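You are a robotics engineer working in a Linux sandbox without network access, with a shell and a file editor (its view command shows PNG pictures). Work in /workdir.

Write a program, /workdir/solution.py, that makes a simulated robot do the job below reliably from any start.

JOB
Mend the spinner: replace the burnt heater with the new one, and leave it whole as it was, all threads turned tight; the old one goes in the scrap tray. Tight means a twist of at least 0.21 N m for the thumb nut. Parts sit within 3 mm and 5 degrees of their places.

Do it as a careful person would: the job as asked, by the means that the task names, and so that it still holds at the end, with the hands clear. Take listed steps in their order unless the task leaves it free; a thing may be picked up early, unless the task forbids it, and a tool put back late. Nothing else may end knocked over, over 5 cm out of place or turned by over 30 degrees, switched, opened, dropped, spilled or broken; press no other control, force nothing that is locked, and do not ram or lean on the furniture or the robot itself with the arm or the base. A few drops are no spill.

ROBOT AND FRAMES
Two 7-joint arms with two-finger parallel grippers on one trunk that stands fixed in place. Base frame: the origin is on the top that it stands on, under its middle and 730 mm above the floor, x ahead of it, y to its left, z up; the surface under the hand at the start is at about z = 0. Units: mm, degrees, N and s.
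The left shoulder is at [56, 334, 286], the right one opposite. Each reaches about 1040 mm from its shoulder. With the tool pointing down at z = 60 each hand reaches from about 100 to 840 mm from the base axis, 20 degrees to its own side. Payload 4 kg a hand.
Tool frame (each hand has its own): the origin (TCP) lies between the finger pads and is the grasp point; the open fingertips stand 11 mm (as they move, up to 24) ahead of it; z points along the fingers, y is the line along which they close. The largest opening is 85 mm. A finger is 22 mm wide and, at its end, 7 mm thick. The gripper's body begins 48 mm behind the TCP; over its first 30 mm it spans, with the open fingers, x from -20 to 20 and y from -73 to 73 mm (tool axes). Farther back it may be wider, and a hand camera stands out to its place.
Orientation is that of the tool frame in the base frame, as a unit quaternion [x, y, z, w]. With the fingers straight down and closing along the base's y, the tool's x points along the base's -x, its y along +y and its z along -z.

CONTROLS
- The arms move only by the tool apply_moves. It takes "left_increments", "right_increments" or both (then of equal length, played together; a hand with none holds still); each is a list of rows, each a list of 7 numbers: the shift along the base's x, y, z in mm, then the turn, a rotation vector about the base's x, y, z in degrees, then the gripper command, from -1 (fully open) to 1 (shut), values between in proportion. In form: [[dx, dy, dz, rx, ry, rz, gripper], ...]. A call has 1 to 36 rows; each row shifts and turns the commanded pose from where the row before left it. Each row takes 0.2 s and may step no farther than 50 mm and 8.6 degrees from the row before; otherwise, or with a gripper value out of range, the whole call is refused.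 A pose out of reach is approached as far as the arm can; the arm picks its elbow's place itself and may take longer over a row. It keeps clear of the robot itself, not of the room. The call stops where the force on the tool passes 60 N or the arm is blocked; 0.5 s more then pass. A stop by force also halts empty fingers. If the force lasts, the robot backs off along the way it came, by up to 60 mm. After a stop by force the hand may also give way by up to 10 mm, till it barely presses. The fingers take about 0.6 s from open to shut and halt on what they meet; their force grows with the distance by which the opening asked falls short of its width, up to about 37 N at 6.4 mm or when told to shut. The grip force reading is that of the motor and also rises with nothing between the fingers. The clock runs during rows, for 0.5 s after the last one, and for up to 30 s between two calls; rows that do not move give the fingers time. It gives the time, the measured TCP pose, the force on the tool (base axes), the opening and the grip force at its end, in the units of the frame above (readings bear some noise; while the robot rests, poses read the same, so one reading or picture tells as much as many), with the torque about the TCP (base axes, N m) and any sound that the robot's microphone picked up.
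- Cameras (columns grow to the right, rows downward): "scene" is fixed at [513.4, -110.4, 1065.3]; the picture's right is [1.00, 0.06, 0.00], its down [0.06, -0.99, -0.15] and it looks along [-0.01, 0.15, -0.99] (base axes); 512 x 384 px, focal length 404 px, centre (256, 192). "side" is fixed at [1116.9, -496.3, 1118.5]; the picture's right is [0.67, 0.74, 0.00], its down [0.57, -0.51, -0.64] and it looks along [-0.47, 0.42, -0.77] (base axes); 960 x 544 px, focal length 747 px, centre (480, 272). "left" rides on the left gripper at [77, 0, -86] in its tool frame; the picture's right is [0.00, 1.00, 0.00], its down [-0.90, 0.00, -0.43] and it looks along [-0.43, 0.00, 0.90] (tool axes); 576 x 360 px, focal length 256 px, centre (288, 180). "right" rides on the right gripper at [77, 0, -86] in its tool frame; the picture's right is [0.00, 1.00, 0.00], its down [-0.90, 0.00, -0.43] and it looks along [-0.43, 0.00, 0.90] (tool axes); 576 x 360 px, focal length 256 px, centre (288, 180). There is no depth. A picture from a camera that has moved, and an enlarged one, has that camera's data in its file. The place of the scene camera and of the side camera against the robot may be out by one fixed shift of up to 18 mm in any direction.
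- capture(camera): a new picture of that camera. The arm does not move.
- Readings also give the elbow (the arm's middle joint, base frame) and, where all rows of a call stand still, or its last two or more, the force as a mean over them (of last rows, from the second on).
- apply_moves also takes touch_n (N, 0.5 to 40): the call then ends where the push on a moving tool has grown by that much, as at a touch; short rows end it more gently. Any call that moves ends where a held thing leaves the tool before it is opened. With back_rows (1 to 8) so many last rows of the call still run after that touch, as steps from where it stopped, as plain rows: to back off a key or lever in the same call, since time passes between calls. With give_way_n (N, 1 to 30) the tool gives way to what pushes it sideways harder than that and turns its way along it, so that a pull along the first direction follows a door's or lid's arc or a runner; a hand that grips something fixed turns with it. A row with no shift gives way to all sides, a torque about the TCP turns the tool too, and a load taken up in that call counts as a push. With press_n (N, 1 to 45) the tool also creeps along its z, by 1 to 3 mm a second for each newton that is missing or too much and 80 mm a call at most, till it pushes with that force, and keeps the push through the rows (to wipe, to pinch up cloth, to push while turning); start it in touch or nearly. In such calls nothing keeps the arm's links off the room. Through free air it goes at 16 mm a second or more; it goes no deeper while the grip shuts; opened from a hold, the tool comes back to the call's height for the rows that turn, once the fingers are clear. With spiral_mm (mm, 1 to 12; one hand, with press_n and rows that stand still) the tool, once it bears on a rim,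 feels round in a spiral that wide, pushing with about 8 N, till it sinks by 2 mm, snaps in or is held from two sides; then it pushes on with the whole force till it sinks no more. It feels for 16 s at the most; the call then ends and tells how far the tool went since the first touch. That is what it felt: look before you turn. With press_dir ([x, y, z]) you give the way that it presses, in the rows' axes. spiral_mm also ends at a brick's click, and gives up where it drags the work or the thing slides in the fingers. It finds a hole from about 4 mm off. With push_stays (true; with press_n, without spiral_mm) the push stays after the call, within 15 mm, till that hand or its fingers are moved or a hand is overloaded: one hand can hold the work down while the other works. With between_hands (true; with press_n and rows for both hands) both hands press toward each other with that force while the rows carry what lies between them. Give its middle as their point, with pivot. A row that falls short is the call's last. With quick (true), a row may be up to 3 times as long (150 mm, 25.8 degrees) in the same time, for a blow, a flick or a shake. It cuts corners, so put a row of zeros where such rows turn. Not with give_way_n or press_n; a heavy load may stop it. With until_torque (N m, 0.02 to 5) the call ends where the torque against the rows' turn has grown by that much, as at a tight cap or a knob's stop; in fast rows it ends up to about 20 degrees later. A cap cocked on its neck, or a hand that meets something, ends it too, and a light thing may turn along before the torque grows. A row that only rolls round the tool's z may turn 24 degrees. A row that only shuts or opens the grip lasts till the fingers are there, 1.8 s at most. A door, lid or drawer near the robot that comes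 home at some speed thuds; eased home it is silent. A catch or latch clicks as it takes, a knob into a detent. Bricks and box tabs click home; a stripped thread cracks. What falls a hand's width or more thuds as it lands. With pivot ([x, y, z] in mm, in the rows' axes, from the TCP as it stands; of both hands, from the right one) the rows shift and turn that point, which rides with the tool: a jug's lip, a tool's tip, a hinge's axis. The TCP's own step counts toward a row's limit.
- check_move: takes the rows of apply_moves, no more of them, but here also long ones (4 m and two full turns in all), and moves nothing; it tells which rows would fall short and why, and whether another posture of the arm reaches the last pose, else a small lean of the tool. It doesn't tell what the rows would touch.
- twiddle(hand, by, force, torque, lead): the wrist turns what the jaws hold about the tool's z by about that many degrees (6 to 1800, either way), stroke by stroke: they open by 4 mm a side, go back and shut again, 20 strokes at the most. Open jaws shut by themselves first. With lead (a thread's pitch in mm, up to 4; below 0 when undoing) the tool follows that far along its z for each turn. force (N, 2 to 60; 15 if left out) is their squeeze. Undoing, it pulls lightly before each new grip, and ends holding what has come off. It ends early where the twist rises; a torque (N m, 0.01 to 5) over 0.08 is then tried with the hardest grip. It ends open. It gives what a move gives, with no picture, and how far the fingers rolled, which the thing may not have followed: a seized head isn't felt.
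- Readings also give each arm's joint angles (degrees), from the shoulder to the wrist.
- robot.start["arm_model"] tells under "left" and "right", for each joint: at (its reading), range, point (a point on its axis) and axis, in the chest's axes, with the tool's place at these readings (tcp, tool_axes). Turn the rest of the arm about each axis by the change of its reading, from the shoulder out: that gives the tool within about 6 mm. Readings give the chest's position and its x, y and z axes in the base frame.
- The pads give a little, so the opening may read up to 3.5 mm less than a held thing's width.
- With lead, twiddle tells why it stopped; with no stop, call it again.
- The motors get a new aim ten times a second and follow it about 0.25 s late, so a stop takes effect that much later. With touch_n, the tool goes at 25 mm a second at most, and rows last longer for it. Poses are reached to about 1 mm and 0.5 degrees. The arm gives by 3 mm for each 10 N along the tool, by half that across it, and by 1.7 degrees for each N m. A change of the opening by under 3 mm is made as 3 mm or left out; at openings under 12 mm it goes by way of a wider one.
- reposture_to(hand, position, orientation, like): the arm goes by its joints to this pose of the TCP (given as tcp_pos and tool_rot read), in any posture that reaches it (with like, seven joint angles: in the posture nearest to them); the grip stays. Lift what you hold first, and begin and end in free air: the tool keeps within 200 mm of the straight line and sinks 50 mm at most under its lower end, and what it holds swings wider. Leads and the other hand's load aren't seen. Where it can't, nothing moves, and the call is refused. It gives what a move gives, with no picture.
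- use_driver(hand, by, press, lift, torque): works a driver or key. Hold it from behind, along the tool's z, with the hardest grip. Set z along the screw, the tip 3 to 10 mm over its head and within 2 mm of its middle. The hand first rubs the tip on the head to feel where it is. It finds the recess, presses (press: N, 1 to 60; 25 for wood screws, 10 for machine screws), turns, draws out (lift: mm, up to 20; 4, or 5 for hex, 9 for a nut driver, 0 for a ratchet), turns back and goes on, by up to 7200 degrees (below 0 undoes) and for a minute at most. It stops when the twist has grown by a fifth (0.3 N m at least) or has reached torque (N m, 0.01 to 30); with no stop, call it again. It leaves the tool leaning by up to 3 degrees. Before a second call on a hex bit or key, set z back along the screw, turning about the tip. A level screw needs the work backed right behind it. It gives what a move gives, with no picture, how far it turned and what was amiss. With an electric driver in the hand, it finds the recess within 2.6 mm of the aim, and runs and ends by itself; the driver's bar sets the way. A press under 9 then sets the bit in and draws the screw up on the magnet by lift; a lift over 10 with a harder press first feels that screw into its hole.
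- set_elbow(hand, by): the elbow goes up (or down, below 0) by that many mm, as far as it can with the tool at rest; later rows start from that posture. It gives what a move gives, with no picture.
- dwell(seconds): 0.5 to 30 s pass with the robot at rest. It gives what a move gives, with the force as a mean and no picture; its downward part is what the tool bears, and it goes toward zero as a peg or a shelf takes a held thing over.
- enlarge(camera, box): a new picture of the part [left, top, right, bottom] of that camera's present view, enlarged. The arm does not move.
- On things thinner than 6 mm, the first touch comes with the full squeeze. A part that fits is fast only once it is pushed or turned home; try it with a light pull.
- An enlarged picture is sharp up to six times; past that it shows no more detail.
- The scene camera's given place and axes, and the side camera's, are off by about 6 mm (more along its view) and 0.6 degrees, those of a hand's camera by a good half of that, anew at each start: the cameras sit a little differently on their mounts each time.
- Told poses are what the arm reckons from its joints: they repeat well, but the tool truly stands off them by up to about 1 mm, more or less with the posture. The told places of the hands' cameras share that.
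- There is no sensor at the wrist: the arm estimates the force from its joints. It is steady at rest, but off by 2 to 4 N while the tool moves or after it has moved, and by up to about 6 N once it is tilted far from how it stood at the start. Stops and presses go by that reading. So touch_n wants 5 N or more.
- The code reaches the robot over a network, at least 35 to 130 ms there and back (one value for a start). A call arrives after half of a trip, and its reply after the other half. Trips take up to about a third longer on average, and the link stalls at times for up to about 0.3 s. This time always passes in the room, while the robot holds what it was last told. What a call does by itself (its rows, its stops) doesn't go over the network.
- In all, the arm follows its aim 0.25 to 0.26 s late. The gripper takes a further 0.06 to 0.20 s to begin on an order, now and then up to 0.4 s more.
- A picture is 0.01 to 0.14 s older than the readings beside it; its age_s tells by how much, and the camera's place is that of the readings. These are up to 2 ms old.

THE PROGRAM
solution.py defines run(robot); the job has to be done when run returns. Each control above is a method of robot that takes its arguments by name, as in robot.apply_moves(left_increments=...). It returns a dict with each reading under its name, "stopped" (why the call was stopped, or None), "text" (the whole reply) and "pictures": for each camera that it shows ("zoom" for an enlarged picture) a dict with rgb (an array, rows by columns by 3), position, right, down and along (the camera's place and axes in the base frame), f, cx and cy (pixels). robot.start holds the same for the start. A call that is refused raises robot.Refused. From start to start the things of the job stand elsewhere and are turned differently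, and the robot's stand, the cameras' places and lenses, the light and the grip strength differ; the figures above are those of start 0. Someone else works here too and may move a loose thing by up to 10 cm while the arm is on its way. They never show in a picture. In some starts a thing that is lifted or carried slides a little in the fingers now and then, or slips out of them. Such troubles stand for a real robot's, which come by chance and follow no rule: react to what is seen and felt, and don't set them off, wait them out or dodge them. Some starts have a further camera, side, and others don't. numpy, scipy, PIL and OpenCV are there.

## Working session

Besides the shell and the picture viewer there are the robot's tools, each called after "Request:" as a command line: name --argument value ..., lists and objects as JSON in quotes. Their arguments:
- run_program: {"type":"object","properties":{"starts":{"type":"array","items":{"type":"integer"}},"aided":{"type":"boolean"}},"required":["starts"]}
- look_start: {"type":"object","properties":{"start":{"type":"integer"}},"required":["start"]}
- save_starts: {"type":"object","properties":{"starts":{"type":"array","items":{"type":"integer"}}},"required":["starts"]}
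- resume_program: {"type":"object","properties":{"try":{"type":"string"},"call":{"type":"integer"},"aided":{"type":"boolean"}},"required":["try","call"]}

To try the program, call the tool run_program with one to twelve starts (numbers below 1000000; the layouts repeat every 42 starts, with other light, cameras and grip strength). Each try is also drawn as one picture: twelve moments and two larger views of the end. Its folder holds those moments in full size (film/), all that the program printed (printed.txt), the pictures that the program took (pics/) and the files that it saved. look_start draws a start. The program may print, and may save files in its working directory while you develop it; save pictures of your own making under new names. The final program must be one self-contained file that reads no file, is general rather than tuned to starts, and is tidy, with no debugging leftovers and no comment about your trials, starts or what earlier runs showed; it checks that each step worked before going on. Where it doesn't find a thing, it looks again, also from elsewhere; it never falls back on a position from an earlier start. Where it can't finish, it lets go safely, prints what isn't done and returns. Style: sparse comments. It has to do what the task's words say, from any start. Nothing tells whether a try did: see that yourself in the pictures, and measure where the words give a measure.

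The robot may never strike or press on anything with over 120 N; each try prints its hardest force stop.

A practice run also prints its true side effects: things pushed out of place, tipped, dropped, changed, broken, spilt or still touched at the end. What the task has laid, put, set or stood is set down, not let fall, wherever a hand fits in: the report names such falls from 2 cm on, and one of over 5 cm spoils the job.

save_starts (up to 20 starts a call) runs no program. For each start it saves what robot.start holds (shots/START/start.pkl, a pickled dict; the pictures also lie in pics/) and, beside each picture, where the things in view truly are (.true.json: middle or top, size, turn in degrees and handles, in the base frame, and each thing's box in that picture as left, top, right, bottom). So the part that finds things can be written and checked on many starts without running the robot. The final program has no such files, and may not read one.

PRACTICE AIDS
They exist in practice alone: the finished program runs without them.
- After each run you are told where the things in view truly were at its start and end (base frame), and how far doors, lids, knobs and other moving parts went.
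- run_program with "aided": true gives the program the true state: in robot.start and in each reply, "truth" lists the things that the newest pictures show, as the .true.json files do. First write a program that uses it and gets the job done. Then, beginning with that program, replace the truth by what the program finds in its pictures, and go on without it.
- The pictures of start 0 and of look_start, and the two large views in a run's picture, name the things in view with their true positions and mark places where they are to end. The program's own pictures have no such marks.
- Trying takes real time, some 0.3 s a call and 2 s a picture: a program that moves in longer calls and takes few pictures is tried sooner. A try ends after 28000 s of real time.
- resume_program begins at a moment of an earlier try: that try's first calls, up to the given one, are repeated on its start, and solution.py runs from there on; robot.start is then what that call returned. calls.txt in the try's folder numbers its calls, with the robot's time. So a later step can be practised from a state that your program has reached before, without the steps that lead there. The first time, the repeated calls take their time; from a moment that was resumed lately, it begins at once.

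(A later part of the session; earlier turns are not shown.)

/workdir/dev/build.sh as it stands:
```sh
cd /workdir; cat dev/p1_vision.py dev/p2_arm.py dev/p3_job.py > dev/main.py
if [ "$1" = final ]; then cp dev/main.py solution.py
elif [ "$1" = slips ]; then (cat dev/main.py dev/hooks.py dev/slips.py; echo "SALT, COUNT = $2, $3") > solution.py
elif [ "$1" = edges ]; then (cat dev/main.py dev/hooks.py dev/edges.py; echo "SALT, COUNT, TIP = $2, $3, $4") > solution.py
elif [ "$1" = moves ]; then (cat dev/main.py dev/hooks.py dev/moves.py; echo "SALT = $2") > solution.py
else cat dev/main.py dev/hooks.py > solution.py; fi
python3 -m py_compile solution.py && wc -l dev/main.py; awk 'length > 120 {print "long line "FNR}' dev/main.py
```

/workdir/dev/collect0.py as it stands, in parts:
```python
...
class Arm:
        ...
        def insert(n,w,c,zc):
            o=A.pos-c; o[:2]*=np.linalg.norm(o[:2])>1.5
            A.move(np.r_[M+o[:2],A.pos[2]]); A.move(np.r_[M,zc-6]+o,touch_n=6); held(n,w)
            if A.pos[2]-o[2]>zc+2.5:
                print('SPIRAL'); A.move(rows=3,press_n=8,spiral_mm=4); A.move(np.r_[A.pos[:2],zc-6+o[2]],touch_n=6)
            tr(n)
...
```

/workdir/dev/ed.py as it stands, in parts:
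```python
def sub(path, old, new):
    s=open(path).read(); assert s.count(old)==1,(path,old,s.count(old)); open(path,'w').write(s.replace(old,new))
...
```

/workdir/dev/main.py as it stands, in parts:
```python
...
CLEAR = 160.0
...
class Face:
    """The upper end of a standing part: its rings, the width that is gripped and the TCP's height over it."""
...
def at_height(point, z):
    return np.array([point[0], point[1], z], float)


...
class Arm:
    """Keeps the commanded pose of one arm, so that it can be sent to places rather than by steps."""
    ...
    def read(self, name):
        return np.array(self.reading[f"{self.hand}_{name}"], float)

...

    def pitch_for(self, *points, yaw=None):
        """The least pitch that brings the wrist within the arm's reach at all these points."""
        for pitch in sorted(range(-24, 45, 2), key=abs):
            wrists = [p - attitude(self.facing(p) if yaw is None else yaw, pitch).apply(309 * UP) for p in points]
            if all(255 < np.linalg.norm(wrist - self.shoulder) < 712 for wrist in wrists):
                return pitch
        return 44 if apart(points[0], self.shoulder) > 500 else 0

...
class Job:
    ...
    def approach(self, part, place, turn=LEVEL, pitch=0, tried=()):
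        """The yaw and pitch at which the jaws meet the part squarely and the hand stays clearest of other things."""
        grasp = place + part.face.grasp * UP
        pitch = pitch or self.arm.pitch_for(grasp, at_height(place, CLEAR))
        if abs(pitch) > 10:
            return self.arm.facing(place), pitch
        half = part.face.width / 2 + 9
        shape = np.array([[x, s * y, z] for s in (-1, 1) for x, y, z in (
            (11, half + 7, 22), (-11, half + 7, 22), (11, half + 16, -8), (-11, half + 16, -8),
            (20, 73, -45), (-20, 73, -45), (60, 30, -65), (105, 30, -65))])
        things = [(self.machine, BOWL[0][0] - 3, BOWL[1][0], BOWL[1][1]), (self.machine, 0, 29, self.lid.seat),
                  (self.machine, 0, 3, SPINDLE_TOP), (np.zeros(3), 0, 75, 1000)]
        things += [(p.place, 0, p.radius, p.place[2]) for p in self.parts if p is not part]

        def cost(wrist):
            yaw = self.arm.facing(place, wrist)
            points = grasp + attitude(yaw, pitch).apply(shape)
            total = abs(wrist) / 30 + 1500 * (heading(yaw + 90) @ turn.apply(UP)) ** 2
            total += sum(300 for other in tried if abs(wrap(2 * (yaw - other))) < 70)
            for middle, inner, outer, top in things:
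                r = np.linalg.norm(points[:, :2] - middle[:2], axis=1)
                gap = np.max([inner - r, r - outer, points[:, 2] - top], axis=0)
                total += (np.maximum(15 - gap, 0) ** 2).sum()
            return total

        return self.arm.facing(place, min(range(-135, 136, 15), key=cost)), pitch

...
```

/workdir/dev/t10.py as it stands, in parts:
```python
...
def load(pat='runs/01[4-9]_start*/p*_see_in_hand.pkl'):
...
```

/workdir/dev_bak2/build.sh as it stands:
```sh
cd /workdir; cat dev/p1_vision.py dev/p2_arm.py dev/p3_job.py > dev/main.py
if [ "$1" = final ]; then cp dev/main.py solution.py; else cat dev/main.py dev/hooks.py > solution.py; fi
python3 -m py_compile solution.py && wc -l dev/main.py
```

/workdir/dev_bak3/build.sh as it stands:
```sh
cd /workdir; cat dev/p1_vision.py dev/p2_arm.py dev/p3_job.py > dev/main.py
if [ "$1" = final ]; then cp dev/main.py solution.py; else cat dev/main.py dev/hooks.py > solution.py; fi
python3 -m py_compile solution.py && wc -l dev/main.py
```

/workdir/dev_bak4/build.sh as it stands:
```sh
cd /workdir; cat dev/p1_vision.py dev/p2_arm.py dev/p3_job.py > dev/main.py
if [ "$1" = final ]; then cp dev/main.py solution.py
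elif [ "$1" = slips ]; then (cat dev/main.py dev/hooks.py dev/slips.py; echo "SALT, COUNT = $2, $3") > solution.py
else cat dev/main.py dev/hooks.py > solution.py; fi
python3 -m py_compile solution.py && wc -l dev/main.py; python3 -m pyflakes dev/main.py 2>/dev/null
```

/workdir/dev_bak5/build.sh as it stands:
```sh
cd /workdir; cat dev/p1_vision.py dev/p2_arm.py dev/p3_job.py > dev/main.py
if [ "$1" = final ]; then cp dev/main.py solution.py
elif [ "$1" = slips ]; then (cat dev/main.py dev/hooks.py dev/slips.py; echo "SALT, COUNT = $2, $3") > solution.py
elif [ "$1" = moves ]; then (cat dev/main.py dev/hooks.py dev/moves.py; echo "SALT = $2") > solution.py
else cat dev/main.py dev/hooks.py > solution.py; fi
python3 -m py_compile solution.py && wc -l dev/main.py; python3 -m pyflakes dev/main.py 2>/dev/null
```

```bash
cd /workdir && cat dev/p1_vision.py; cat dev/ed.py; grep -c 'Slipped' runs/029_start*/log.txt; cat runs/029_start*/printed.txt
```

```text
"""Replaces the burnt heater of the floss maker's spinner, working with the right arm and its camera."""
from collections import namedtuple
from dataclasses import dataclass

import cv2
import numpy as np
from scipy.optimize import least_squares
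from scipy.signal import fftconvolve
from scipy.spatial.transform import Rotation as Rot

UP = np.array([0.0, 0.0, 1.0])
LEVEL = Rot.identity()
DOWN = Rot.from_quat([0, 1, 0, 0])

# Lengths in mm. A ring is a circular edge: (radius, height).
BOWL = [(119.4, 58.0), (131.0, 88.2)]
STACK = [(13.15, 122.0), (3.3, 122.0), (29.0, 87.9)]
BOWL_FLOOR, PEDESTAL_RADIUS, SPINDLE_TOP, THREAD_LENGTH, PITCH = 49.0, 32.0, 115.0, 6.0, 1.0
TRAY_FLOOR, TRAY_RIM, TRAY_SIZE = 4.0, 20.0, np.array([130.0, 150.0])
TABLE_MIDDLE = np.array([450.0, -50.0, 0.0])
CAMERA = np.array([77.0, 0.0, -87.0])
CAMERA_AXES = np.array([[0, 1, 0], [-0.9021, 0, -0.4315], [-0.4315, 0, 0.9021]])
MEETING = np.array([450.0, 0.0, 400.0])
CLEAR = 160.0
STROKE = 300.0

# Colours as ranges of hue (degrees), saturation and value.
TRAY_RED = (-16, 12), (70, 255), (35, 255)
TRAY_GREEN = (95, 155), (70, 255), (35, 255)
LID_RED = (-10, 24), (90, 255), (35, 255)
BRASS = (28, 62), (100, 255), (40, 255)
SOOT = (0, 360), (0, 255), (0, 60)
STEEL = (0, 360), (0, 110), (60, 255)


@dataclass(eq=False)
class Face:
    """The upper end of a standing part: its rings, the width that is gripped and the TCP's height over it."""
    rings: list
    width: float
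    grasp: float


# A heater on edge is pinched by its two ends; its place is then its middle.
ON_EDGE = Face([], 26.0, 36.0)


@dataclass(eq=False)
class Part:
    """A round part, with its top and, if that looks different, its underside. Its place is the upper face's middle."""
    name: str
    radius: float
    height: float
    seat: float
    colour: tuple
    faces: list
    place: np.ndarray = None

    def __post_init__(self):
        self.face = self.faces[0]

    @property
    def upright(self):
        return self.face is self.faces[0]


@dataclass(eq=False)
class Tray:
    """Its place is the middle of its floor."""
    name: str
    colour: tuple
    place: np.ndarray = None


Sight = namedtuple("Sight", "view face place turn")


class Trouble(Exception):
    pass


class Slipped(Trouble):
    pass


def wrap(angle):
    return (angle + 180) % 360 - 180


def heading(angle):
    return np.array([np.cos(np.radians(angle)), np.sin(np.radians(angle)), 0.0])


def angle_of(way):
    return np.degrees(np.arctan2(way[1], way[0]))


def at_height(point, z):
    return np.array([point[0], point[1], z], float)


def apart(a, b):
    return np.hypot(a[0] - b[0], a[1] - b[1])


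def attitude(yaw, pitch=0.0):
    """The tool pointing down, turned about the vertical and then about the line on which the jaws close."""
    return Rot.from_euler("z", yaw, degrees=True) * DOWN * Rot.from_euler("y", pitch, degrees=True)


TILTS = [Rot.from_rotvec(tilt * heading(a), degrees=True) for tilt in range(12, 61, 12) for a in range(0, 360, 30)]


def tilt_of(turn):
    return np.degrees(np.arccos(np.clip(turn.apply(UP)[2], -1, 1)))


def has_colour(rgb, colour):
    (h0, h1), (s0, s1), (v0, v1) = colour
    h, s, v = cv2.cvtColor(rgb, cv2.COLOR_RGB2HSV).astype(int).transpose(2, 0, 1)
    return ((2 * h - h0) % 360 <= h1 - h0) & (s >= s0) & (s <= s1) & (v >= v0) & (v <= v1)


def outlines(mask):
    return cv2.findContours(mask, cv2.RETR_EXTERNAL, cv2.CHAIN_APPROX_SIMPLE)[0]


class View:
    """A picture and its camera. The mount corrects the told pose: a shift and a turn in the camera's axes."""

    def __init__(self, picture, mount=np.zeros(6), shift=np.zeros(3)):
        self.rgb = np.ascontiguousarray(picture["rgb"], np.uint8)
        self.lab = cv2.cvtColor(self.rgb, cv2.COLOR_RGB2LAB).astype(np.float32)
        self.told_place = np.array(picture["position"], float)
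        self.told_axes = np.array([picture[k] for k in ("right", "down", "along")], float)
        self.f, self.centre = picture["f"], np.array([picture["cx"], picture["cy"]]) - 0.5
        self.correct(mount, shift)

    def correct(self, mount, shift):
        self.place = self.told_place + mount[:3] @ self.told_axes - shift
        self.axes = Rot.from_rotvec(mount[3:], degrees=True).as_matrix() @ self.told_axes
        self.tool_rot = Rot.from_matrix(self.told_axes.T @ CAMERA_AXES)
        self.tool_pos = self.told_place - self.tool_rot.apply(CAMERA) - shift

    def project(self, points):
        c = (points - self.place) @ self.axes.T
        return self.f * c[..., :2] / np.maximum(c[..., 2:], 1.0) + self.centre

    def pixel_size(self, point):
        return max((point - self.place) @ self.axes[2], 30.0) / self.f

    def sample(self, image, uv):
        u, v = np.clip(uv, -9, 9999).astype(np.float32).transpose(2, 0, 1)
        inside = (u > 1) & (v > 1) & (u < image.shape[1] - 2) & (v < image.shape[0] - 2)
        return cv2.remap(image, u, v, cv2.INTER_LINEAR, borderMode=cv2.BORDER_REPLICATE), inside

    def plan(self, image, middle, cells, step, turn=LEVEL):
        """The picture laid out on a plane through middle; the first index runs along the plane's x."""
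        k = np.arange(-cells, cells + 1) * step
        x, y, _ = turn.as_matrix().T
        blur = max(0.5 * step / self.pixel_size(middle), 0.5)
        grid = middle + k[:, None, None] * x + k[:, None] * y
        return self.sample(cv2.GaussianBlur(image, (0, 0), blur), self.project(grid))

    def edges(self, *where):
        """The edges in such a plan, as complex numbers: their clearness and twice the direction across them."""
        plan, inside = self.plan(self.lab, *where)
        g = cv2.Sobel(plan, -1, 0, 1) + 1j * cv2.Sobel(plan, -1, 1, 0)
        return (g * g).sum(-1) / ((abs(g) ** 2).sum(-1) + 25.0 ** 2) * inside


def mean_over(field, weights, across=0.0):
    """For each place of a shape on the field, the mean under it; of edges, as far as they run the shape's way."""
    return fftconvolve(field, weights / weights.sum() * np.exp(-2j * across), "valid").real


def match_rings(view, rings, guess, reach, turn=LEVEL, colour=None):
    """Where, within reach of guess and in its plane, the picture's edges follow the rings best, and how well."""
    step = max(max(r for r, _ in rings) / 45, 0.6, reach / 250)
    n = int(reach / step) + 1
    score, tint = 0, 1
    for radius, height in rings:
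        m = int(radius / step) + 3
        k = np.arange(-m, m + 1)
        w = (k[:, None] + 1j * k) * step
        middle = guess + turn.apply(height * UP)
        band = np.exp(-((abs(w) - radius) / step) ** 2)
        score = score + mean_over(view.edges(middle, n + m, step, turn), band, np.angle(w))
        if colour and radius == rings[0][0]:
            painted = has_colour(view.plan(view.rgb, middle, n + m, step, turn)[0], colour)
            tint = 0.3 + 0.7 * mean_over(painted, (abs(w) < radius - 0.5) & (abs(w) > rings[1][0] + 0.5))
    score = score * tint / len(rings)
    i, j = np.unravel_index(score.argmax(), score.shape)
    return guess + turn.apply([i - n, j - n, 0]) * step, score[i, j]


def match_pose(view, rings, guess, reach, heights, turns=(LEVEL,), colour=None):
    """The best match over several heights above guess and several tilts: its place, score and tilt."""
    return max(((*match_rings(view, rings, guess + h * UP, reach, turn, colour), turn)
                for h in heights for turn in turns), key=lambda found: found[1])


def match_on_edge(view, part, guess, reach):
    """Where, within reach of guess, the part stands on edge as seen from above: its middle, score and turn."""
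    step = max(reach / 150, 1.0)
    n, m = int(reach / step), int(part.radius / step) + 4
    k = np.arange(-m, m + 1)
    crown, flank = (view.edges(guess + h * part.radius * UP, n + m, step) for h in (0.85, 0.1))
    painted = has_colour(view.plan(view.rgb, guess + 0.5 * part.radius * UP, n + m, step)[0], part.colour)
    found = []
    for angle in np.radians(range(0, 180, 5)):
        w = (k[:, None] + 1j * k) * step * np.exp(-1j * angle)
        u, v = abs(w.real) - part.height / 2, abs(w.imag) - part.radius
        rim, end, wall = np.exp(-(u / step) ** 2) * (v < 0), np.exp(-(v / step) ** 2) * (u < 0), (u < 0) & (v < 0)
        signs = [mean_over(crown, rim * (side * w.real > 0), angle) for side in (1, -1)]
        signs += [mean_over(flank, end * (side * w.imag > 0), angle + np.pi / 2) for side in (1, -1)]
        if part.colour is STEEL:
            signs += 2 * [mean_over(crown, (u < -5) & (v < -4), angle + np.pi / 2)]
        score = np.prod(np.clip(signs, 0.02, 1), axis=0) ** (1 / len(signs)) * mean_over(painted, wall)
        i, j = np.unravel_index(score.argmax(), score.shape)
        turn = Rot.from_euler("yz", [np.pi / 2, angle])
        found.append((guess + np.array([i - n, j - n, 0]) * step, score[i, j], turn))
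    return max(found, key=lambda match: match[1])


def ring_points(rings, place, turn, phase=0.0):
    a = np.arange(72) * np.pi / 36 + phase
    return place + turn.apply(np.vstack([np.c_[r * np.cos(a), r * np.sin(a), np.full(len(a), h)] for r, h in rings]))


def colour_share(view, rings, place, turn, colour):
    """How much of the face between the first two rings has that colour."""
    points = ring_points([((rings[0][0] + rings[1][0]) / 2, 0.0)], place, turn)
    return has_colour(view.sample(view.rgb, view.project(points)[None])[0], colour).mean()


def find_edges(view, rings, place, turn, window):
    """For each point of the rings: the nearest clear edge, the direction across it, and a weight."""
    size = view.pixel_size(place + turn.apply(rings[0][1] * UP))
    uv = view.project(ring_points(rings, place, turn))
    along = view.project(ring_points(rings, place, turn, 0.01)) - uv
    along /= np.linalg.norm(along, axis=1, keepdims=True) + 1e-9
    across = along[:, ::-1] * [1, -1]
    half = max(window / size, 2.0)
    s = np.arange(-np.ceil(2 * half) - 2, np.ceil(2 * half) + 3) / 2
    strips = [view.sample(view.lab, (uv + t * along)[:, None] + s[:, None] * across[:, None]) for t in (-1.5, 0, 1.5)]
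    profile = sum(p for p, _ in strips) / 3
    slope = np.linalg.norm(profile[:, 3:] - profile[:, :-3], axis=-1)
    s = (s[3:] + s[:-3]) / 2
    peak = np.zeros_like(slope)
    peak[:, 1:-1] = (slope[:, 1:-1] >= slope[:, :-2]) & (slope[:, 1:-1] >= slope[:, 2:])
    merit = peak * np.sqrt(slope) * np.exp(-0.5 * (s / half) ** 2)
    i = np.clip(merit.argmax(1), 1, len(s) - 2)
    a, b, c = (slope[np.arange(len(i)), i + k] for k in (-1, 0, 1))
    offset = s[i] + 0.25 * np.clip((a - c) / np.minimum(a - 2 * b + c, -1e-6), -1, 1)
    weight = (merit.max(1) > 0) * strips[1][1].all(1) * np.clip(b / 4 - 1, 0, 1)
    return uv + offset[:, None] * across, across * size, weight


def misfit(view, rings, place, turn, edges):
    points, across, weight = edges
    return ((view.project(ring_points(rings, place, turn)) - points) * across).sum(1) * weight


def fit_rings(view, rings, place, turn=LEVEL, free=2, windows=(2.0, 1.0, 0.5)):
    """Refines the first free ones of x, y, z and the two tilts; also gives the share of the rings that was seen."""
    def pose(values):
        p = np.r_[values, np.zeros(6 - free)]
        return place + p[:3], Rot.from_rotvec(p[3:], degrees=True) * turn

    values = np.zeros(free)
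    slack = max(0.3, 0.6 * view.pixel_size(place + rings[0][1] * UP))
    for window in windows:
        edges = find_edges(view, rings, *pose(values), window)
        values = least_squares(lambda v: np.r_[misfit(view, rings, *pose(v), edges), 0.03 * v], values,
                               loss="cauchy", f_scale=max(slack, window / 3), max_nfev=20).x
    seen = (edges[2] > 0.5) & (abs(misfit(view, rings, *pose(values), edges)) < slack)
    return *pose(values), seen.mean()


def fit_in_depth(view, rings, guess, reach, heights):
    """The best fit of level rings whose height is uncertain: the place and the share that was seen."""
    starts = [match_rings(view, rings, guess + h * UP, reach)[0] for h in heights]
    fits = [fit_rings(view, rings, start, free=3, windows=(3, 1.5, 0.8)) for start in starts]
    place, _, seen = max(fits, key=lambda fit: fit[2])
    return place, seen


def recognise(view, part, guess, turn):
    """The part near guess in a close picture: as expected, else at another height, else tilted. None if absent."""
    best, merit = None, 0.14
    searches = ([0], [turn], 0.35), (range(-12, 37, 6), [LEVEL], 0.26), (range(-8, 33, 8), TILTS, 0)
    for heights, turns, enough in searches:
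        for face in part.faces:
            place, score, lean = match_pose(view, face.rings, guess, 24, heights, turns, part.colour)
            place, lean, seen = fit_rings(view, face.rings, place, lean, 5, (2.5, 1.5, 0.8, 0.5))
            if score * seen > merit and seen > 0.32 and colour_share(view, face.rings, place, lean, part.colour) > 0.4:
                best, merit = Sight(view, face, place, lean), score * seen
        if merit > enough:
            break
    return best


def triangulate(sights):
    """The point nearest to the lines from the cameras through the places that they saw."""
    across = [np.eye(3) - np.outer(d, d) / (d @ d) for d in (sight.place - sight.view.place for sight in sights)]
    return np.linalg.solve(sum(across), sum(a @ sight.place for a, sight in zip(across, sights)))


def standing_place(sights, guess):
    """The part's place, if both sights agree that it stands level at the height of guess; else None."""
    if min(tilt_of(sight.turn) for sight in sights) > 4:
        return None
    level = []
    for view, face, _, _ in sorted(sights, key=lambda sight: np.linalg.norm(sight.view.place - guess)):
        place, _ = match_rings(view, face.rings, guess, 10)
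        level.append(Sight(view, face, fit_rings(view, face.rings, place, windows=(1.5, 0.8, 0.5))[0], LEVEL))
    return level[0].place if abs(triangulate(level)[2] - guess[2]) < 3 else None


def find_tray(view, colour, guess, reach):
    """The middle of the floor of the tray of that colour near guess, and how much it is shaped like a tray."""
    step = max(reach / 250, 1.5)
    n = int(reach / step)
    plan, inside = view.plan(view.rgb, at_height(guess, TRAY_RIM), n, step)
    mask = cv2.morphologyEx((has_colour(plan, colour) & inside).astype(np.uint8), cv2.MORPH_CLOSE, np.ones((3, 3)))
    best = guess, 0.0
    for outline in outlines(mask):
        (j, i), sides, _ = cv2.minAreaRect(outline)
        sides = np.maximum(np.sort(sides) * step, 1)
        filled = cv2.contourArea(cv2.convexHull(outline)) * step ** 2 / sides.prod()
        score = filled * np.minimum(sides / TRAY_SIZE, TRAY_SIZE / sides).prod()
        if score > best[1]:
            best = at_height(guess[:2] + (np.array([i, j]) - n) * step, TRAY_FLOOR), score
    return best


def find_patch(view, part, machine):
    """The part as a patch in the bowl: its middle and, if it stands on edge, the way of its axis."""
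    def disc(size):
        return cv2.getStructuringElement(cv2.MORPH_ELLIPSE, (size, size))

    n, middle = 125, at_height(machine, BOWL_FLOOR + part.radius)
    floor = np.zeros(view.rgb.shape[:2], np.uint8)
    cv2.fillConvexPoly(floor, view.project(ring_points([(116, BOWL[0][1])], machine, LEVEL)).astype(np.int32), 1)
    plan = view.plan(view.rgb, middle, n, 1.0)[0]
    mask = has_colour(plan, part.colour) * view.plan(floor, middle, n, 1.0)[0]
    if part.colour is STEEL:
        # The bowl is of steel as well, but has no edges beside the pedestal's.
        grey = cv2.cvtColor(plan, cv2.COLOR_RGB2GRAY)
        mask = cv2.erode(mask, disc(5)) * (cv2.morphologyEx(grey, cv2.MORPH_GRADIENT, disc(3)) > 0.1 * grey)
        cv2.circle(mask, (n, n), int(PEDESTAL_RADIUS), 0, -1)
    mask = cv2.morphologyEx(mask, cv2.MORPH_CLOSE, disc(5 if part.colour is STEEL else 13))
    for outline in sorted(outlines(cv2.morphologyEx(mask, cv2.MORPH_OPEN, disc(3))), key=cv2.contourArea)[::-1]:
        corners = cv2.boxPoints(cv2.minAreaRect(outline))[:, ::-1] - n
        short, long = sorted(np.diff(corners[:3], axis=0), key=np.linalg.norm)
        breadth, length = np.linalg.norm([short, long], axis=1)
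        if 1.4 < length / part.radius < 2.7 and breadth > 0.6 * part.height:
            axis = at_height(short / breadth, 0) if breadth < 0.78 * length else None
            return middle + at_height(corners.mean(0), 0), axis
    return None, None


def calibrate(sights, shift):
    """The camera's mount, the spindle's place and the worst disagreement, from (view, rings, place) of the machine."""
    def errors(x):
        for view, _, _ in sights:
            view.correct(x[:6], shift)
        misses = [misfit(v, rings, at_height(x[6:], 0), LEVEL, e) for (v, rings, _), e in zip(sights, edges)]
        return np.concatenate([*misses, x[:3] * 0.1, x[3:6] * 0.7])

    edges = [find_edges(view, rings, place, LEVEL, 1.0) for view, rings, place in sights]
    x = np.r_[np.zeros(6), np.mean([place[:2] for _, _, place in sights], axis=0)]
    for scale, window in ((4.0, None), (1.0, 2.0), (0.5, 0.8), (0.25, None)):
        x = least_squares(errors, x, loss="cauchy", f_scale=scale, x_scale="jac", max_nfev=30).x
        errors(x)
        if window:
            edges = [find_edges(view, rings, at_height(x[6:], 0), LEVEL, window) for view, rings, _ in sights]
    spindle = at_height(x[6:], 0)
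    again = [fit_rings(view, rings, spindle) for view, rings, _ in sights]
    return x[:6], spindle, max(apart(place, spindle) if seen > 0.3 else np.inf for place, _, seen in again)
def sub(path, old, new):
    s=open(path).read(); assert s.count(old)==1,(path,old,s.count(old)); open(path,'w').write(s.replace(old,new))
def between(path, a, b, new):
    s=open(path).read(); i=s.index(a); j=s.index(b,i); open(path,'w').write(s[:i]+new+s[j:])
P='dev/p1_vision.py'; A='dev/p2_arm.py'; J='dev/p3_job.py'; H='dev/hooks.py'
runs/029_start1/log.txt:6
runs/029_start17/log.txt:4
runs/029_start20/log.txt:7
runs/029_start24/log.txt:4
runs/029_start3/log.txt:4
runs/029_start30/log.txt:4
the burnt heater slipped out of the fingers
the new heater slipped out of the fingers
the new heater slipped out of the fingers
The spinner is mended.
the burnt heater slipped out of the fingers
the new heater slipped out of the fingers
The spinner is mended.
the lid slipped out of the fingers
the burnt heater slipped out of the fingers
the new heater slipped out of the fingers
The spinner is mended.
the burnt heater slipped out of the fingers
the new heater slipped out of the fingers
The spinner is mended.
the burnt heater slipped out of the fingers
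the new heater slipped out of the fingers
The spinner is mended.
the burnt heater slipped out of the fingers
the new heater slipped out of the fingers
The spinner is mended.
```

```bash
cd /workdir && python3 - <<'E'
exec(open('dev/ed.py').read())
sub(A,'''    def pitch_for(self, *points, yaw=None):
        """The least pitch that brings the wrist within the arm's reach at all these points."""
        for pitch in sorted(range(-24, 45, 2), key=abs):''','''    def pitch_for(self, *points, yaw=None, liked=0):
        """The pitch nearest to the liked one that brings the wrist within the arm's reach at all these points."""
        for pitch in sorted(range(-24, 45, 2), key=lambda pitch: abs(pitch - liked)):''')
sub(J,'''        pitch = pitch or self.arm.pitch_for(grasp, at_height(place, CLEAR))''','''        pitch = self.arm.pitch_for(grasp, at_height(place, CLEAR), liked=pitch)''')
sub(P,'ON_EDGE = Face([], 26.0, 36.0)','ON_EDGE = Face([], 26.0, 28.0)')
E
sh dev/build.sh final; ls shots | head -50 | tr '\n' ' '; ls shots/1 shots/1/pics; python3 - <<'E'
import json,glob,pickle,numpy as np,sys
sys.path.insert(0,'dev')
import main as M
class R: pass
for d in sorted(glob.glob('shots/*'),key=lambda s:int(s.split('/')[1])):
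    st=pickle.load(open(d+'/start.pkl','rb')); r=R(); r.start=st; a=M.Arm(r,'right')
    T={}
    for f in glob.glob(d+'/pics/*.true.json'):
        j=json.load(open(f)); j=j if isinstance(j,list) else j.get('things',j)
        for t in j: T[t['name']]=t
    try:
        g=lambda n:np.array(T[n].get('centre',T[n].get('top')),float)
        m=g('hire floss maker'); sc=g([k for k in T if 'scrap' in k][0]); sp=g([k for k in T if 'spare' in k][0])
    except Exception as e:
        print(d,'?',list(T)); continue
    h=M.at_height
    p1=a.pitch_for(h(sc,160),h(m,84)); q1=a.pitch_for(h(m,84),h(m,160),liked=p1)
    p2=a.pitch_for(h(m,84)); q2=a.pitch_for(h(sp,30),h(sp,160),liked=p2); o2=p2 or a.pitch_for(h(sp,30),h(sp,160))
    p3=a.pitch_for(h(m,114))
    if p1!=q1 or q2!=o2 or p2 or p3: print(d,'old',p1,q1,'new',p2,o2,q2,'lid',p3)
E
```

```text
1202 dev/main.py
0 1 10 11 12 13 14 15 16 17 18 19 2 20 21 22 23 24 25 26 27 28 29 3 30 31 32 33 34 35 36 37 38 39 4 40 41 42 43 44 45 46 47 48 49 5 50 51 52 53 shots/1:
pics
start.pkl

shots/1/pics:
000_left.json
000_left.png
000_left.true.json
000_right.json
000_right.png
000_right.true.json
000_scene.json
000_scene.png
000_scene.true.json
000_side.json
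000_side.png
000_side.true.json
shots/0 ? ['hire floss maker', 'new heater', 'spinner lid', 'thumb nut', 'burnt heater', 'scrap tray', 'favour jar lid', 'favour jar', 'floss maker leaflet', 'kraft party bag']
shots/4 ? ['hire floss maker', 'new heater', 'spinner lid', 'thumb nut', 'burnt heater', 'scrap tray', 'favour jar lid', 'floss maker leaflet', 'favour jar', 'kraft party bag']
shots/5 ? ['hire floss maker', 'new heater', 'spinner lid', 'thumb nut', 'burnt heater', 'scrap tray', 'favour jar lid', 'floss maker leaflet', 'favour jar', 'kraft party bag']
shots/7 ? ['hire floss maker', 'new heater', 'spinner lid', 'thumb nut', 'burnt heater', 'scrap tray', 'favour jar lid', 'favour jar', 'kraft party bag', 'floss maker leaflet']
shots/10 ? ['hire floss maker', 'new heater', 'spinner lid', 'thumb nut', 'burnt heater', 'scrap tray', 'favour jar lid', 'favour jar', 'kraft party bag', 'floss maker leaflet']
shots/11 ? ['hire floss maker', 'new heater', 'spinner lid', 'thumb nut', 'burnt heater', 'scrap tray', 'favour jar lid', 'favour jar', 'floss maker leaflet', 'kraft party bag']
shots/14 ? ['hire floss maker', 'new heater', 'spinner lid', 'thumb nut', 'burnt heater', 'scrap tray', 'favour jar lid', 'favour jar', 'floss maker leaflet', 'kraft party bag']
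shots/16 ? ['hire floss maker', 'new heater', 'spinner lid', 'thumb nut', 'burnt heater', 'scrap tray', 'favour jar lid', 'favour jar', 'kraft party bag']
shots/17 ? ['hire floss maker', 'new heater', 'spinner lid', 'thumb nut', 'burnt heater', 'scrap tray', 'favour jar lid', 'favour jar', 'floss maker leaflet', 'kraft party bag']
shots/21 ? ['hire floss maker', 'new heater', 'spinner lid', 'thumb nut', 'burnt heater', 'scrap tray', 'favour jar lid', 'favour jar', 'kraft party bag']
shots/22 ? ['hire floss maker', 'new heater', 'spinner lid', 'thumb nut', 'burnt heater', 'scrap tray', 'favour jar lid', 'floss maker leaflet', 'kraft party bag', 'favour jar']
shots/23 ? ['hire floss maker', 'new heater', 'spinner lid', 'thumb nut', 'burnt heater', 'scrap tray', 'favour jar lid', 'favour jar', 'kraft party bag']
shots/25 ? ['hire floss maker', 'new heater', 'spinner lid', 'thumb nut', 'burnt heater', 'scrap tray', 'favour jar lid', 'favour jar', 'kraft party bag', 'floss maker leaflet']
shots/27 ? ['hire floss maker', 'new heater', 'spinner lid', 'thumb nut', 'burnt heater', 'scrap tray', 'favour jar lid', 'favour jar', 'kraft party bag', 'floss maker leaflet']
shots/28 ? ['hire floss maker', 'new heater', 'spinner lid', 'thumb nut', 'burnt heater', 'scrap tray', 'favour jar lid', 'favour jar', 'kraft party bag', 'floss maker leaflet']
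shots/29 ? ['hire floss maker', 'new heater', 'spinner lid', 'thumb nut', 'burnt heater', 'scrap tray', 'favour jar lid', 'favour jar', 'kraft party bag', 'floss maker leaflet']
shots/32 ? ['hire floss maker', 'new heater', 'spinner lid', 'thumb nut', 'burnt heater', 'scrap tray', 'favour jar lid', 'favour jar', 'kraft party bag', 'floss maker leaflet']
shots/33 ? ['hire floss maker', 'new heater', 'spinner lid', 'thumb nut', 'burnt heater', 'scrap tray', 'favour jar lid', 'favour jar', 'kraft party bag']
shots/36 ? ['hire floss maker', 'new heater', 'spinner lid', 'thumb nut', 'burnt heater', 'scrap tray', 'favour jar lid', 'favour jar', 'kraft party bag', 'floss maker leaflet']
shots/38 ? ['hire floss maker', 'new heater', 'spinner lid', 'thumb nut', 'burnt heater', 'scrap tray', 'favour jar lid', 'floss maker leaflet', 'favour jar']
shots/40 ? ['hire floss maker', 'new heater', 'spinner lid', 'thumb nut', 'burnt heater', 'scrap tray', 'favour jar lid', 'favour jar', 'kraft party bag', 'floss maker leaflet']
shots/41 ? ['hire floss maker', 'new heater', 'spinner lid', 'thumb nut', 'burnt heater', 'scrap tray', 'favour jar lid', 'favour jar', 'kraft party bag']
shots/46 ? ['hire floss maker', 'new heater', 'spinner lid', 'thumb nut', 'burnt heater', 'scrap tray', 'floss maker leaflet', 'favour jar lid', 'favour jar', 'kraft party bag']
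shots/47 ? ['hire floss maker', 'new heater', 'spinner lid', 'thumb nut', 'burnt heater', 'scrap tray', 'favour jar lid', 'favour jar', 'floss maker leaflet', 'kraft party bag']
shots/49 ? ['hire floss maker', 'new heater', 'spinner lid', 'thumb nut', 'burnt heater', 'scrap tray', 'favour jar lid', 'favour jar', 'kraft party bag']
shots/51 ? ['hire floss maker', 'new heater', 'spinner lid', 'thumb nut', 'burnt heater', 'scrap tray', 'favour jar lid', 'favour jar', 'floss maker leaflet', 'kraft party bag']
shots/52 ? ['hire floss maker', 'new heater', 'spinner lid', 'thumb nut', 'burnt heater', 'scrap tray', 'favour jar lid', 'floss maker leaflet', 'favour jar', 'kraft party bag']
shots/53 ? ['hire floss maker', 'new heater', 'spinner lid', 'thumb nut', 'burnt heater', 'scrap tray', 'favour jar lid', 'floss maker leaflet', 'favour jar', 'kraft party bag']
shots/54 ? ['hire floss maker', 'new heater', 'spinner lid', 'thumb nut', 'burnt heater', 'scrap tray', 'favour jar lid', 'favour jar', 'kraft party bag']
shots/57 ? ['hire floss maker', 'new heater', 'spinner lid', 'thumb nut', 'burnt heater', 'scrap tray', 'favour jar lid', 'floss maker leaflet', 'favour jar', 'kraft party bag']
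shots/58 ? ['hire floss maker', 'new heater', 'spinner lid', 'thumb nut', 'burnt heater', 'scrap tray', 'favour jar lid', 'favour jar', 'floss maker leaflet', 'kraft party bag']
```

```bash
cd /workdir && python3 - <<'E'
import json,glob,pickle,numpy as np,sys,collections
sys.path.insert(0,'dev')
import main as M
class R: pass
C=collections.Counter()
for d in sorted(glob.glob('shots/*'),key=lambda s:int(s.split('/')[1])):
    st=pickle.load(open(d+'/start.pkl','rb')); r=R(); r.start=st; a=M.Arm(r,'right')
    T={}
    for f in glob.glob(d+'/pics/*.true.json'):
        j=json.load(open(f)); j=j if isinstance(j,list) else j.get('things',j)
        for t in j: T[t['name']]=t
    C.update(T.keys())
    g=lambda n:np.array(T[n].get('centre',T[n].get('top')),float)
    m=g('hire floss maker'); sc=g('scrap tray'); sp=g('new heater')
    h=M.at_height
    p1=a.pitch_for(h(sc,160),h(m,84)); q1=a.pitch_for(h(m,84),h(m,160),liked=p1)
    p2=a.pitch_for(h(m,84)); q2=a.pitch_for(h(sp,30),h(sp,160),liked=p2); o2=p2 or a.pitch_for(h(sp,30),h(sp,160))
    p3=a.pitch_for(h(m,114))
    if p1!=q1 or q2!=o2 or p2 or p3: print(d,'old',p1,q1,'new',p2,o2,q2,'lid',p3)
print(C)
E
```

```text
shots/38 old -2 -2 new -2 -2 -2 lid 0
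Counter({'hire floss maker': 60, 'new heater': 60, 'spinner lid': 60, 'thumb nut': 60, 'burnt heater': 60, 'scrap tray': 60, 'favour jar lid': 60, 'favour jar': 60, 'kraft party bag': 59, 'floss maker leaflet': 39, 'spares tray': 29})
```

```bash
cd /workdir && tail -1 runs/030_start19/solution.py; sh dev/build.sh edges 1 3 0; tail -1 solution.py
```

```text
SALT, COUNT, TIP = 2, 4, 0
1202 dev/main.py
SALT, COUNT, TIP = 1, 3, 0
```

Request:
run_program --starts '[19,23,26,31,1,20]' --aided true

```text
start 19: the program ran to its end; ended at 1145 s after 506 calls; force stops 0; side effects: none; picture: runs/031_start19/film.png
truly, at the start (base frame, mm): hire floss maker middle [435.0, 13.0, 58.0], turned -30.0 degrees; new heater middle [154.0, 65.0, 17.0], turned -7.0 degrees; spinner lid middle [435.0, 13.0, 92.0], turned -30.0 degrees; thumb nut middle [435.0, 13.0, 114.0], turned -30.0 degrees; burnt heater middle [435.0, 13.0, 71.0], turned -30.0 degrees; scrap tray top [769.0, 29.0, 4.0], turned -23.0 degrees; favour jar lid middle [400.0, 315.0, 81.0], turned -180.0 degrees; kraft party bag middle [240.0, 315.0, 59.0]; favour jar middle [400.0, 315.0, 43.0], turned -180.0 degrees; spares tray middle [155.0, 69.0, 11.0], turned -7.0 degrees
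truly, at the end (base frame, mm): hire floss maker middle [434.0, 13.0, 58.0], turned -30.0 degrees; new heater middle [434.0, 12.0, 71.0], turned 62.0 degrees; spinner lid middle [434.0, 12.0, 92.0], turned -40.0 degrees; thumb nut middle [434.0, 13.0, 113.0], turned 16.0 degrees; burnt heater middle [775.0, 32.0, 17.0], turned -169.0 degrees; scrap tray top [769.0, 29.0, 4.0], turned -23.0 degrees; scrap tray middle [769.0, 29.0, 11.0], turned -23.0 degrees; favour jar lid middle [400.0, 315.0, 81.0], turned -180.0 degrees; floss maker leaflet middle [768.0, 310.0, 133.0], turned 2.0 degrees; kraft party bag middle [240.0, 315.0, 59.0]; favour jar middle [400.0, 315.0, 43.0], turned -180.0 degrees
the burnt heater slipped out of the fingers
the new heater slipped out of the fingers
The spinner is mended.

start 23: the program ran to its end; ended at 1131 s after 508 calls; force stops 0; side effects: none; picture: runs/031_start23/film.png
truly, at the start (base frame, mm): hire floss maker middle [481.0, 11.0, 58.0], turned -24.0 degrees; new heater middle [157.0, 78.0, 17.0], turned -21.0 degrees; spinner lid middle [481.0, 11.0, 92.0], turned -24.0 degrees; thumb nut middle [481.0, 11.0, 114.0], turned -24.0 degrees; burnt heater middle [481.0, 11.0, 71.0], turned -24.0 degrees; scrap tray top [794.0, 44.0, 4.0], turned -14.0 degrees; favour jar lid middle [400.0, 315.0, 81.0], turned -180.0 degrees; favour jar middle [400.0, 315.0, 43.0], turned -180.0 degrees; kraft party bag middle [240.0, 315.0, 59.0]
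truly, at the end (base frame, mm): hire floss maker middle [481.0, 11.0, 58.0], turned -24.0 degrees; new heater middle [481.0, 11.0, 71.0], turned -34.0 degrees; spinner lid middle [481.0, 11.0, 92.0], turned -38.0 degrees; thumb nut middle [481.0, 11.0, 113.0], turned 13.0 degrees; burnt heater middle [802.0, 42.0, 17.0], turned 156.0 degrees; scrap tray top [794.0, 44.0, 4.0], turned -14.0 degrees; scrap tray middle [794.0, 44.0, 11.0], turned -14.0 degrees; favour jar lid middle [400.0, 315.0, 81.0], turned -180.0 degrees; floss maker leaflet middle [796.0, 305.0, 133.0], turned -1.0 degrees; kraft party bag middle [240.0, 315.0, 59.0]; favour jar middle [400.0, 315.0, 43.0], turned -180.0 degrees
the burnt heater slipped out of the fingers
the new heater slipped out of the fingers
The spinner is mended.

start 26: the program ran to its end; ended at 1237 s after 572 calls; force stops 0; side effects: none; picture: runs/031_start26/film.png
truly, at the start (base frame, mm): hire floss maker middle [473.0, -15.0, 58.0], turned -21.0 degrees; new heater middle [201.0, 135.0, 17.0], turned 18.0 degrees; spinner lid middle [473.0, -15.0, 92.0], turned -21.0 degrees; thumb nut middle [473.0, -15.0, 114.0], turned -21.0 degrees; burnt heater middle [473.0, -15.0, 71.0], turned -21.0 degrees; scrap tray top [742.0, 29.0, 4.0], turned -12.0 degrees; favour jar lid middle [400.0, 315.0, 81.0], turned -180.0 degrees; favour jar middle [400.0, 315.0, 43.0], turned -180.0 degrees; floss maker leaflet middle [705.0, 298.0, 133.0], turned -2.0 degrees; kraft party bag middle [240.0, 315.0, 59.0]; spares tray middle [200.0, 139.0, 11.0], turned 18.0 degrees
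truly, at the end (base frame, mm): hire floss maker middle [473.0, -14.0, 58.0], turned -21.0 degrees; new heater middle [473.0, -15.0, 71.0], turned 24.0 degrees; spinner lid middle [473.0, -14.0, 92.0], turned -35.0 degrees; thumb nut middle [473.0, -14.0, 113.0], turned 16.0 degrees; burnt heater middle [740.0, 29.0, 17.0], turned -17.0 degrees; scrap tray top [742.0, 29.0, 4.0], turned -12.0 degrees; scrap tray middle [742.0, 29.0, 11.0], turned -12.0 degrees; floss maker leaflet middle [705.0, 298.0, 133.0], turned -2.0 degrees; favour jar lid middle [400.0, 315.0, 81.0], turned -180.0 degrees; kraft party bag middle [240.0, 315.0, 59.0]; favour jar middle [400.0, 315.0, 43.0], turned -180.0 degrees
the lid slipped out of the fingers
the burnt heater slipped out of the fingers
the burnt heater slipped out of the fingers
the new heater slipped out of the fingers
the new heater slipped out of the fingers
The spinner is mended.

start 31: the program ran to its end; ended at 864 s after 398 calls; force stops 0; side effects: none; picture: runs/031_start31/film.png
truly, at the start (base frame, mm): hire floss maker middle [442.0, -13.0, 58.0], turned -33.0 degrees; new heater middle [164.0, 169.0, 17.0], turned 2.0 degrees; spinner lid middle [442.0, -13.0, 92.0], turned -33.0 degrees; thumb nut middle [442.0, -13.0, 114.0], turned -33.0 degrees; burnt heater middle [442.0, -13.0, 71.0], turned -33.0 degrees; scrap tray top [829.0, 40.0, 4.0], turned -5.0 degrees; favour jar lid middle [400.0, 315.0, 81.0], turned -180.0 degrees; kraft party bag middle [240.0, 315.0, 59.0]; favour jar middle [400.0, 315.0, 43.0], turned -180.0 degrees; spares tray middle [164.0, 173.0, 11.0], turned 2.0 degrees
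truly, at the end (base frame, mm): 
the burnt heater slipped out of the fingers
the new heater slipped out of the fingers
The spinner is mended.

start 1: the program ran to its end; ended at 1036 s after 467 calls; force stops 0; side effects: none; picture: runs/031_start1/film.png
truly, at the start (base frame, mm): hire floss maker middle [443.0, 4.0, 58.0], turned -22.0 degrees; new heater middle [168.0, 55.0, 17.0], turned 9.0 degrees; spinner lid middle [443.0, 4.0, 92.0], turned -22.0 degrees; thumb nut middle [443.0, 4.0, 114.0], turned -22.0 degrees; burnt heater middle [443.0, 4.0, 71.0], turned -22.0 degrees; scrap tray top [767.0, 19.0, 4.0], turned 7.0 degrees; favour jar lid middle [400.0, 315.0, 81.0], turned -180.0 degrees; favour jar middle [400.0, 315.0, 43.0], turned -180.0 degrees; kraft party bag middle [240.0, 315.0, 59.0]; spares tray middle [167.0, 59.0, 11.0], turned 9.0 degrees; floss maker leaflet middle [750.0, 298.0, 133.0], turned 4.0 degrees
truly, at the end (base frame, mm): hire floss maker middle [443.0, 5.0, 58.0], turned -22.0 degrees; new heater middle [442.0, 5.0, 71.0], turned -64.0 degrees; spinner lid middle [443.0, 5.0, 92.0], turned -35.0 degrees; thumb nut middle [443.0, 5.0, 113.0], turned 1.0 degrees; burnt heater middle [771.0, 26.0, 17.0], turned -94.0 degrees; scrap tray top [767.0, 19.0, 4.0], turned 7.0 degrees; scrap tray middle [767.0, 19.0, 11.0], turned 7.0 degrees; favour jar lid middle [400.0, 315.0, 81.0], turned -180.0 degrees; floss maker leaflet middle [750.0, 298.0, 133.0], turned 4.0 degrees; kraft party bag middle [240.0, 315.0, 59.0]; favour jar middle [400.0, 315.0, 43.0], turned -180.0 degrees
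the burnt heater slipped out of the fingers
the burnt heater slipped out of the fingers
the new heater slipped out of the fingers
The spinner is mended.

start 20: the program ran to its end; ended at 1035 s after 473 calls; force stops 0; side effects: none; picture: runs/031_start20/film.png
truly, at the start (base frame, mm): hire floss maker middle [428.0, -80.0, 58.0], turned 19.0 degrees; new heater middle [160.0, 98.0, 17.0], turned 12.0 degrees; spinner lid middle [428.0, -80.0, 92.0], turned 19.0 degrees; thumb nut middle [428.0, -80.0, 114.0], turned 19.0 degrees; burnt heater middle [428.0, -80.0, 71.0], turned 19.0 degrees; scrap tray top [754.0, 27.0, 4.0], turned 25.0 degrees; favour jar lid middle [400.0, 315.0, 81.0], turned -180.0 degrees; kraft party bag middle [240.0, 315.0, 59.0]; favour jar middle [400.0, 315.0, 43.0], turned -180.0 degrees; spares tray middle [159.0, 102.0, 11.0], turned 12.0 degrees
truly, at the end (base frame, mm): hire floss maker middle [428.0, -80.0, 58.0], turned 19.0 degrees; new heater middle [427.0, -80.0, 71.0], turned 139.0 degrees; spinner lid middle [428.0, -80.0, 92.0], turned 6.0 degrees; thumb nut middle [428.0, -80.0, 113.0], turned 112.0 degrees; burnt heater middle [753.0, 27.0, 17.0], turned 16.0 degrees; scrap tray top [754.0, 27.0, 4.0], turned 25.0 degrees; scrap tray middle [754.0, 27.0, 11.0], turned 25.0 degrees; floss maker leaflet middle [726.0, 280.0, 133.0], turned -2.0 degrees; favour jar lid middle [400.0, 315.0, 81.0], turned -180.0 degrees; kraft party bag middle [240.0, 315.0, 59.0]; favour jar middle [400.0, 315.0, 43.0], turned -180.0 degrees
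the burnt heater slipped out of the fingers
the new heater slipped out of the fingers
the thumb nut slipped out of the fingers
The spinner is mended.
```

```bash
cd /workdir && python3 dev/es.py runs/031_start* | cut -c1-200; tail -30 runs/031_start31/log.txt | cut -c1-220
```

```text
== runs/031_start1
 m T m T
burnt [: OK[0.44,0.50] err 0,1 a-1 t90 T
burnt bowl: OK[0.52,0.61] err 1,1 a2 t90 T
burnt bowl: OK[0.51,0.56] err 1,-0 a3 t90 T m T m T
new [: OK[0.54,0.62] err 1,-0 a0 t90 T MEET TO m T m m T m m T m m
== runs/031_start19
 m T m T
burnt [: OK[0.44,0.56] err 1,0 a0 t90 T
burnt tray: MEET OK[0.55,0.61] err 1,0 a2 t90 T
burnt tray: OK[0.34,0.39] err 2,0 a-1 t90 T
burnt bowl: OK[0.53,0.62] err 0,2 a2 t90 T MEET TO m T m T
new [: OK[0.49,0.60] err 1,0 a3 t90 T MEET TO m T m m T m m T m m
== runs/031_start20
 m T m T
burnt [: none[0.13] m T m T
new [: OK[0.60,0.66] err -0,0 a-1 t90 T MEET TO m T m m T m m T m T MEET TO m T m m
== runs/031_start23
 m T m T
burnt [: OK[0.47,0.52] err 1,1 a1 t90 T
burnt bowl: OK[0.63,0.68] err 1,1 a1 t90 T
burnt tray: MEET OK[0.56,0.47] err -0,2 a-1 t90 T
burnt tray: OK[0.48,0.49] err -0,2 a1 t90 T MEET TO m T m T
new [: OK[0.50,0.58] err 0,1 a0 t90 T MEET TO m T m m T m m T m m
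== runs/031_start26
 m T m T m T
burnt [: OK[0.40,0.47] err 0,-1 a1 t90 T
burnt tray: OK[0.20,0.36] err -0,0 a-2 t90 T
burnt bench: OK[0.38,0.44] err 0,0 a-2 t90 T
burnt bowl: OK[0.44,0.60] err 1,-0 a2 t90 T MEET TO m !!EXC take Slipped('the burnt heater sli m T m !!EXC take Slipped('the new heater slipp m T
new [: OK[0.48,0.61] err 0,-1 a-1 t90 T MEET TO m T m m T m m T m m
== runs/031_start31
 m T m T
burnt [: none[0.09] m T m T
new [: OK[0.60,0.68] err 410,-405 a-82 t0 MEET T MEET TO m T m m T m m T m m
     . fit_rings [441.1 -18.1 116.6] tilt 15.6 seen 0.39
     #389 t857 appl 3[ 63.8 -75.3 -17.2   0.    0.    0.1] g-1.00  -> [441.0, -11.7, 176.9] F [-2.1, -0.4, 0.6] Mz 0.05 w 84.8 0.1 J [ 25  34 -24  87  15  62 -12] ["right joints allow a turn about the tool's z of: [220.0
     pic 56 {'camera': 'right', 'box': [179, 129, 391, 261]}
     . match_pose 1 [442.7 -11.9 124.8] 0.75 tilt 2
     . fit_rings [441.  -13.1 121.7] tilt 0.8 seen 0.94
     . match_pose 1 [442.1 -11.9 124.8] 0.39 tilt 2
     . fit_rings [439.9 -14.  119.1] tilt 14.9 seen 0.51
     . triangulate [441.1 -13.  122.5]
     . match_rings [441.1 -13.  122. ] 0.73
     . fit_rings [441.1 -13.  122. ] tilt 0.0 seen 0.94
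     . match_rings [441.1 -13.6 122. ] 0.90
     . fit_rings [441.  -13.6 122. ] tilt 0.0 seen 0.94
     . triangulate [441.1 -13.  122.5]
    < measure ((([441.1, -13. , 122. ]), 'tilt 0.0'), 'TRUE', (([445. ,  62. ,  66.5]), 0, 'age', 34))
   < locate 
  < is_seated True
 < fasten True
 > is_scrapped
  > see_tray scrap tray
   #392 t860 appl 6[224.4 -26.5  43.4  17.3 -26.8 -14.1] g-1.00  -> [665.9, -38.1, 220.0] F [-3.4, 0.7, 0.0] Mz -0.31 w 84.8 0.0 J [ 16  35 -16  85  18  30 -13] ["right joints allow a turn about the tool's z of: [220.0, 
   pic 57 {'camera': 'right'}
   . find_tray [828.4  39.6   4. ] 0.98
  < see_tray (([828.4,  39.6,   4. ]), 'TRUE', ([829.,  40.,  11.]))
  pic 58 {'camera': 'right', 'box': [178, 12, 396, 149]}
  . match_rings [829.6  40.9  30. ] 0.74
 < is_scrapped True
 > withdraw
  #397 t863 appl 1[0. 0. 0. 0. 0. 0.] g-1.00  -> [665.5, -37.9, 220.3] F [-3.8, 1.1, -0.2] Mz -0.39 w 84.8 0.1 J [ 16  35 -16  85  18  30 -13] ["right joints allow a turn about the tool's z of: [220.0, -220.0]"]
  #398 t864 appl 1[0. 0. 0. 0. 0. 0.] g-1.00  -> [665.5, -37.9, 220.3] F [-4.1, 0.9, -0.2] Mz -0.39 w 84.8 0.1 J [ 16  35 -16  85  18  30 -13] ["right joints allow a turn about the tool's z of: [220.0, -220.0]"]
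 < withdraw None
```

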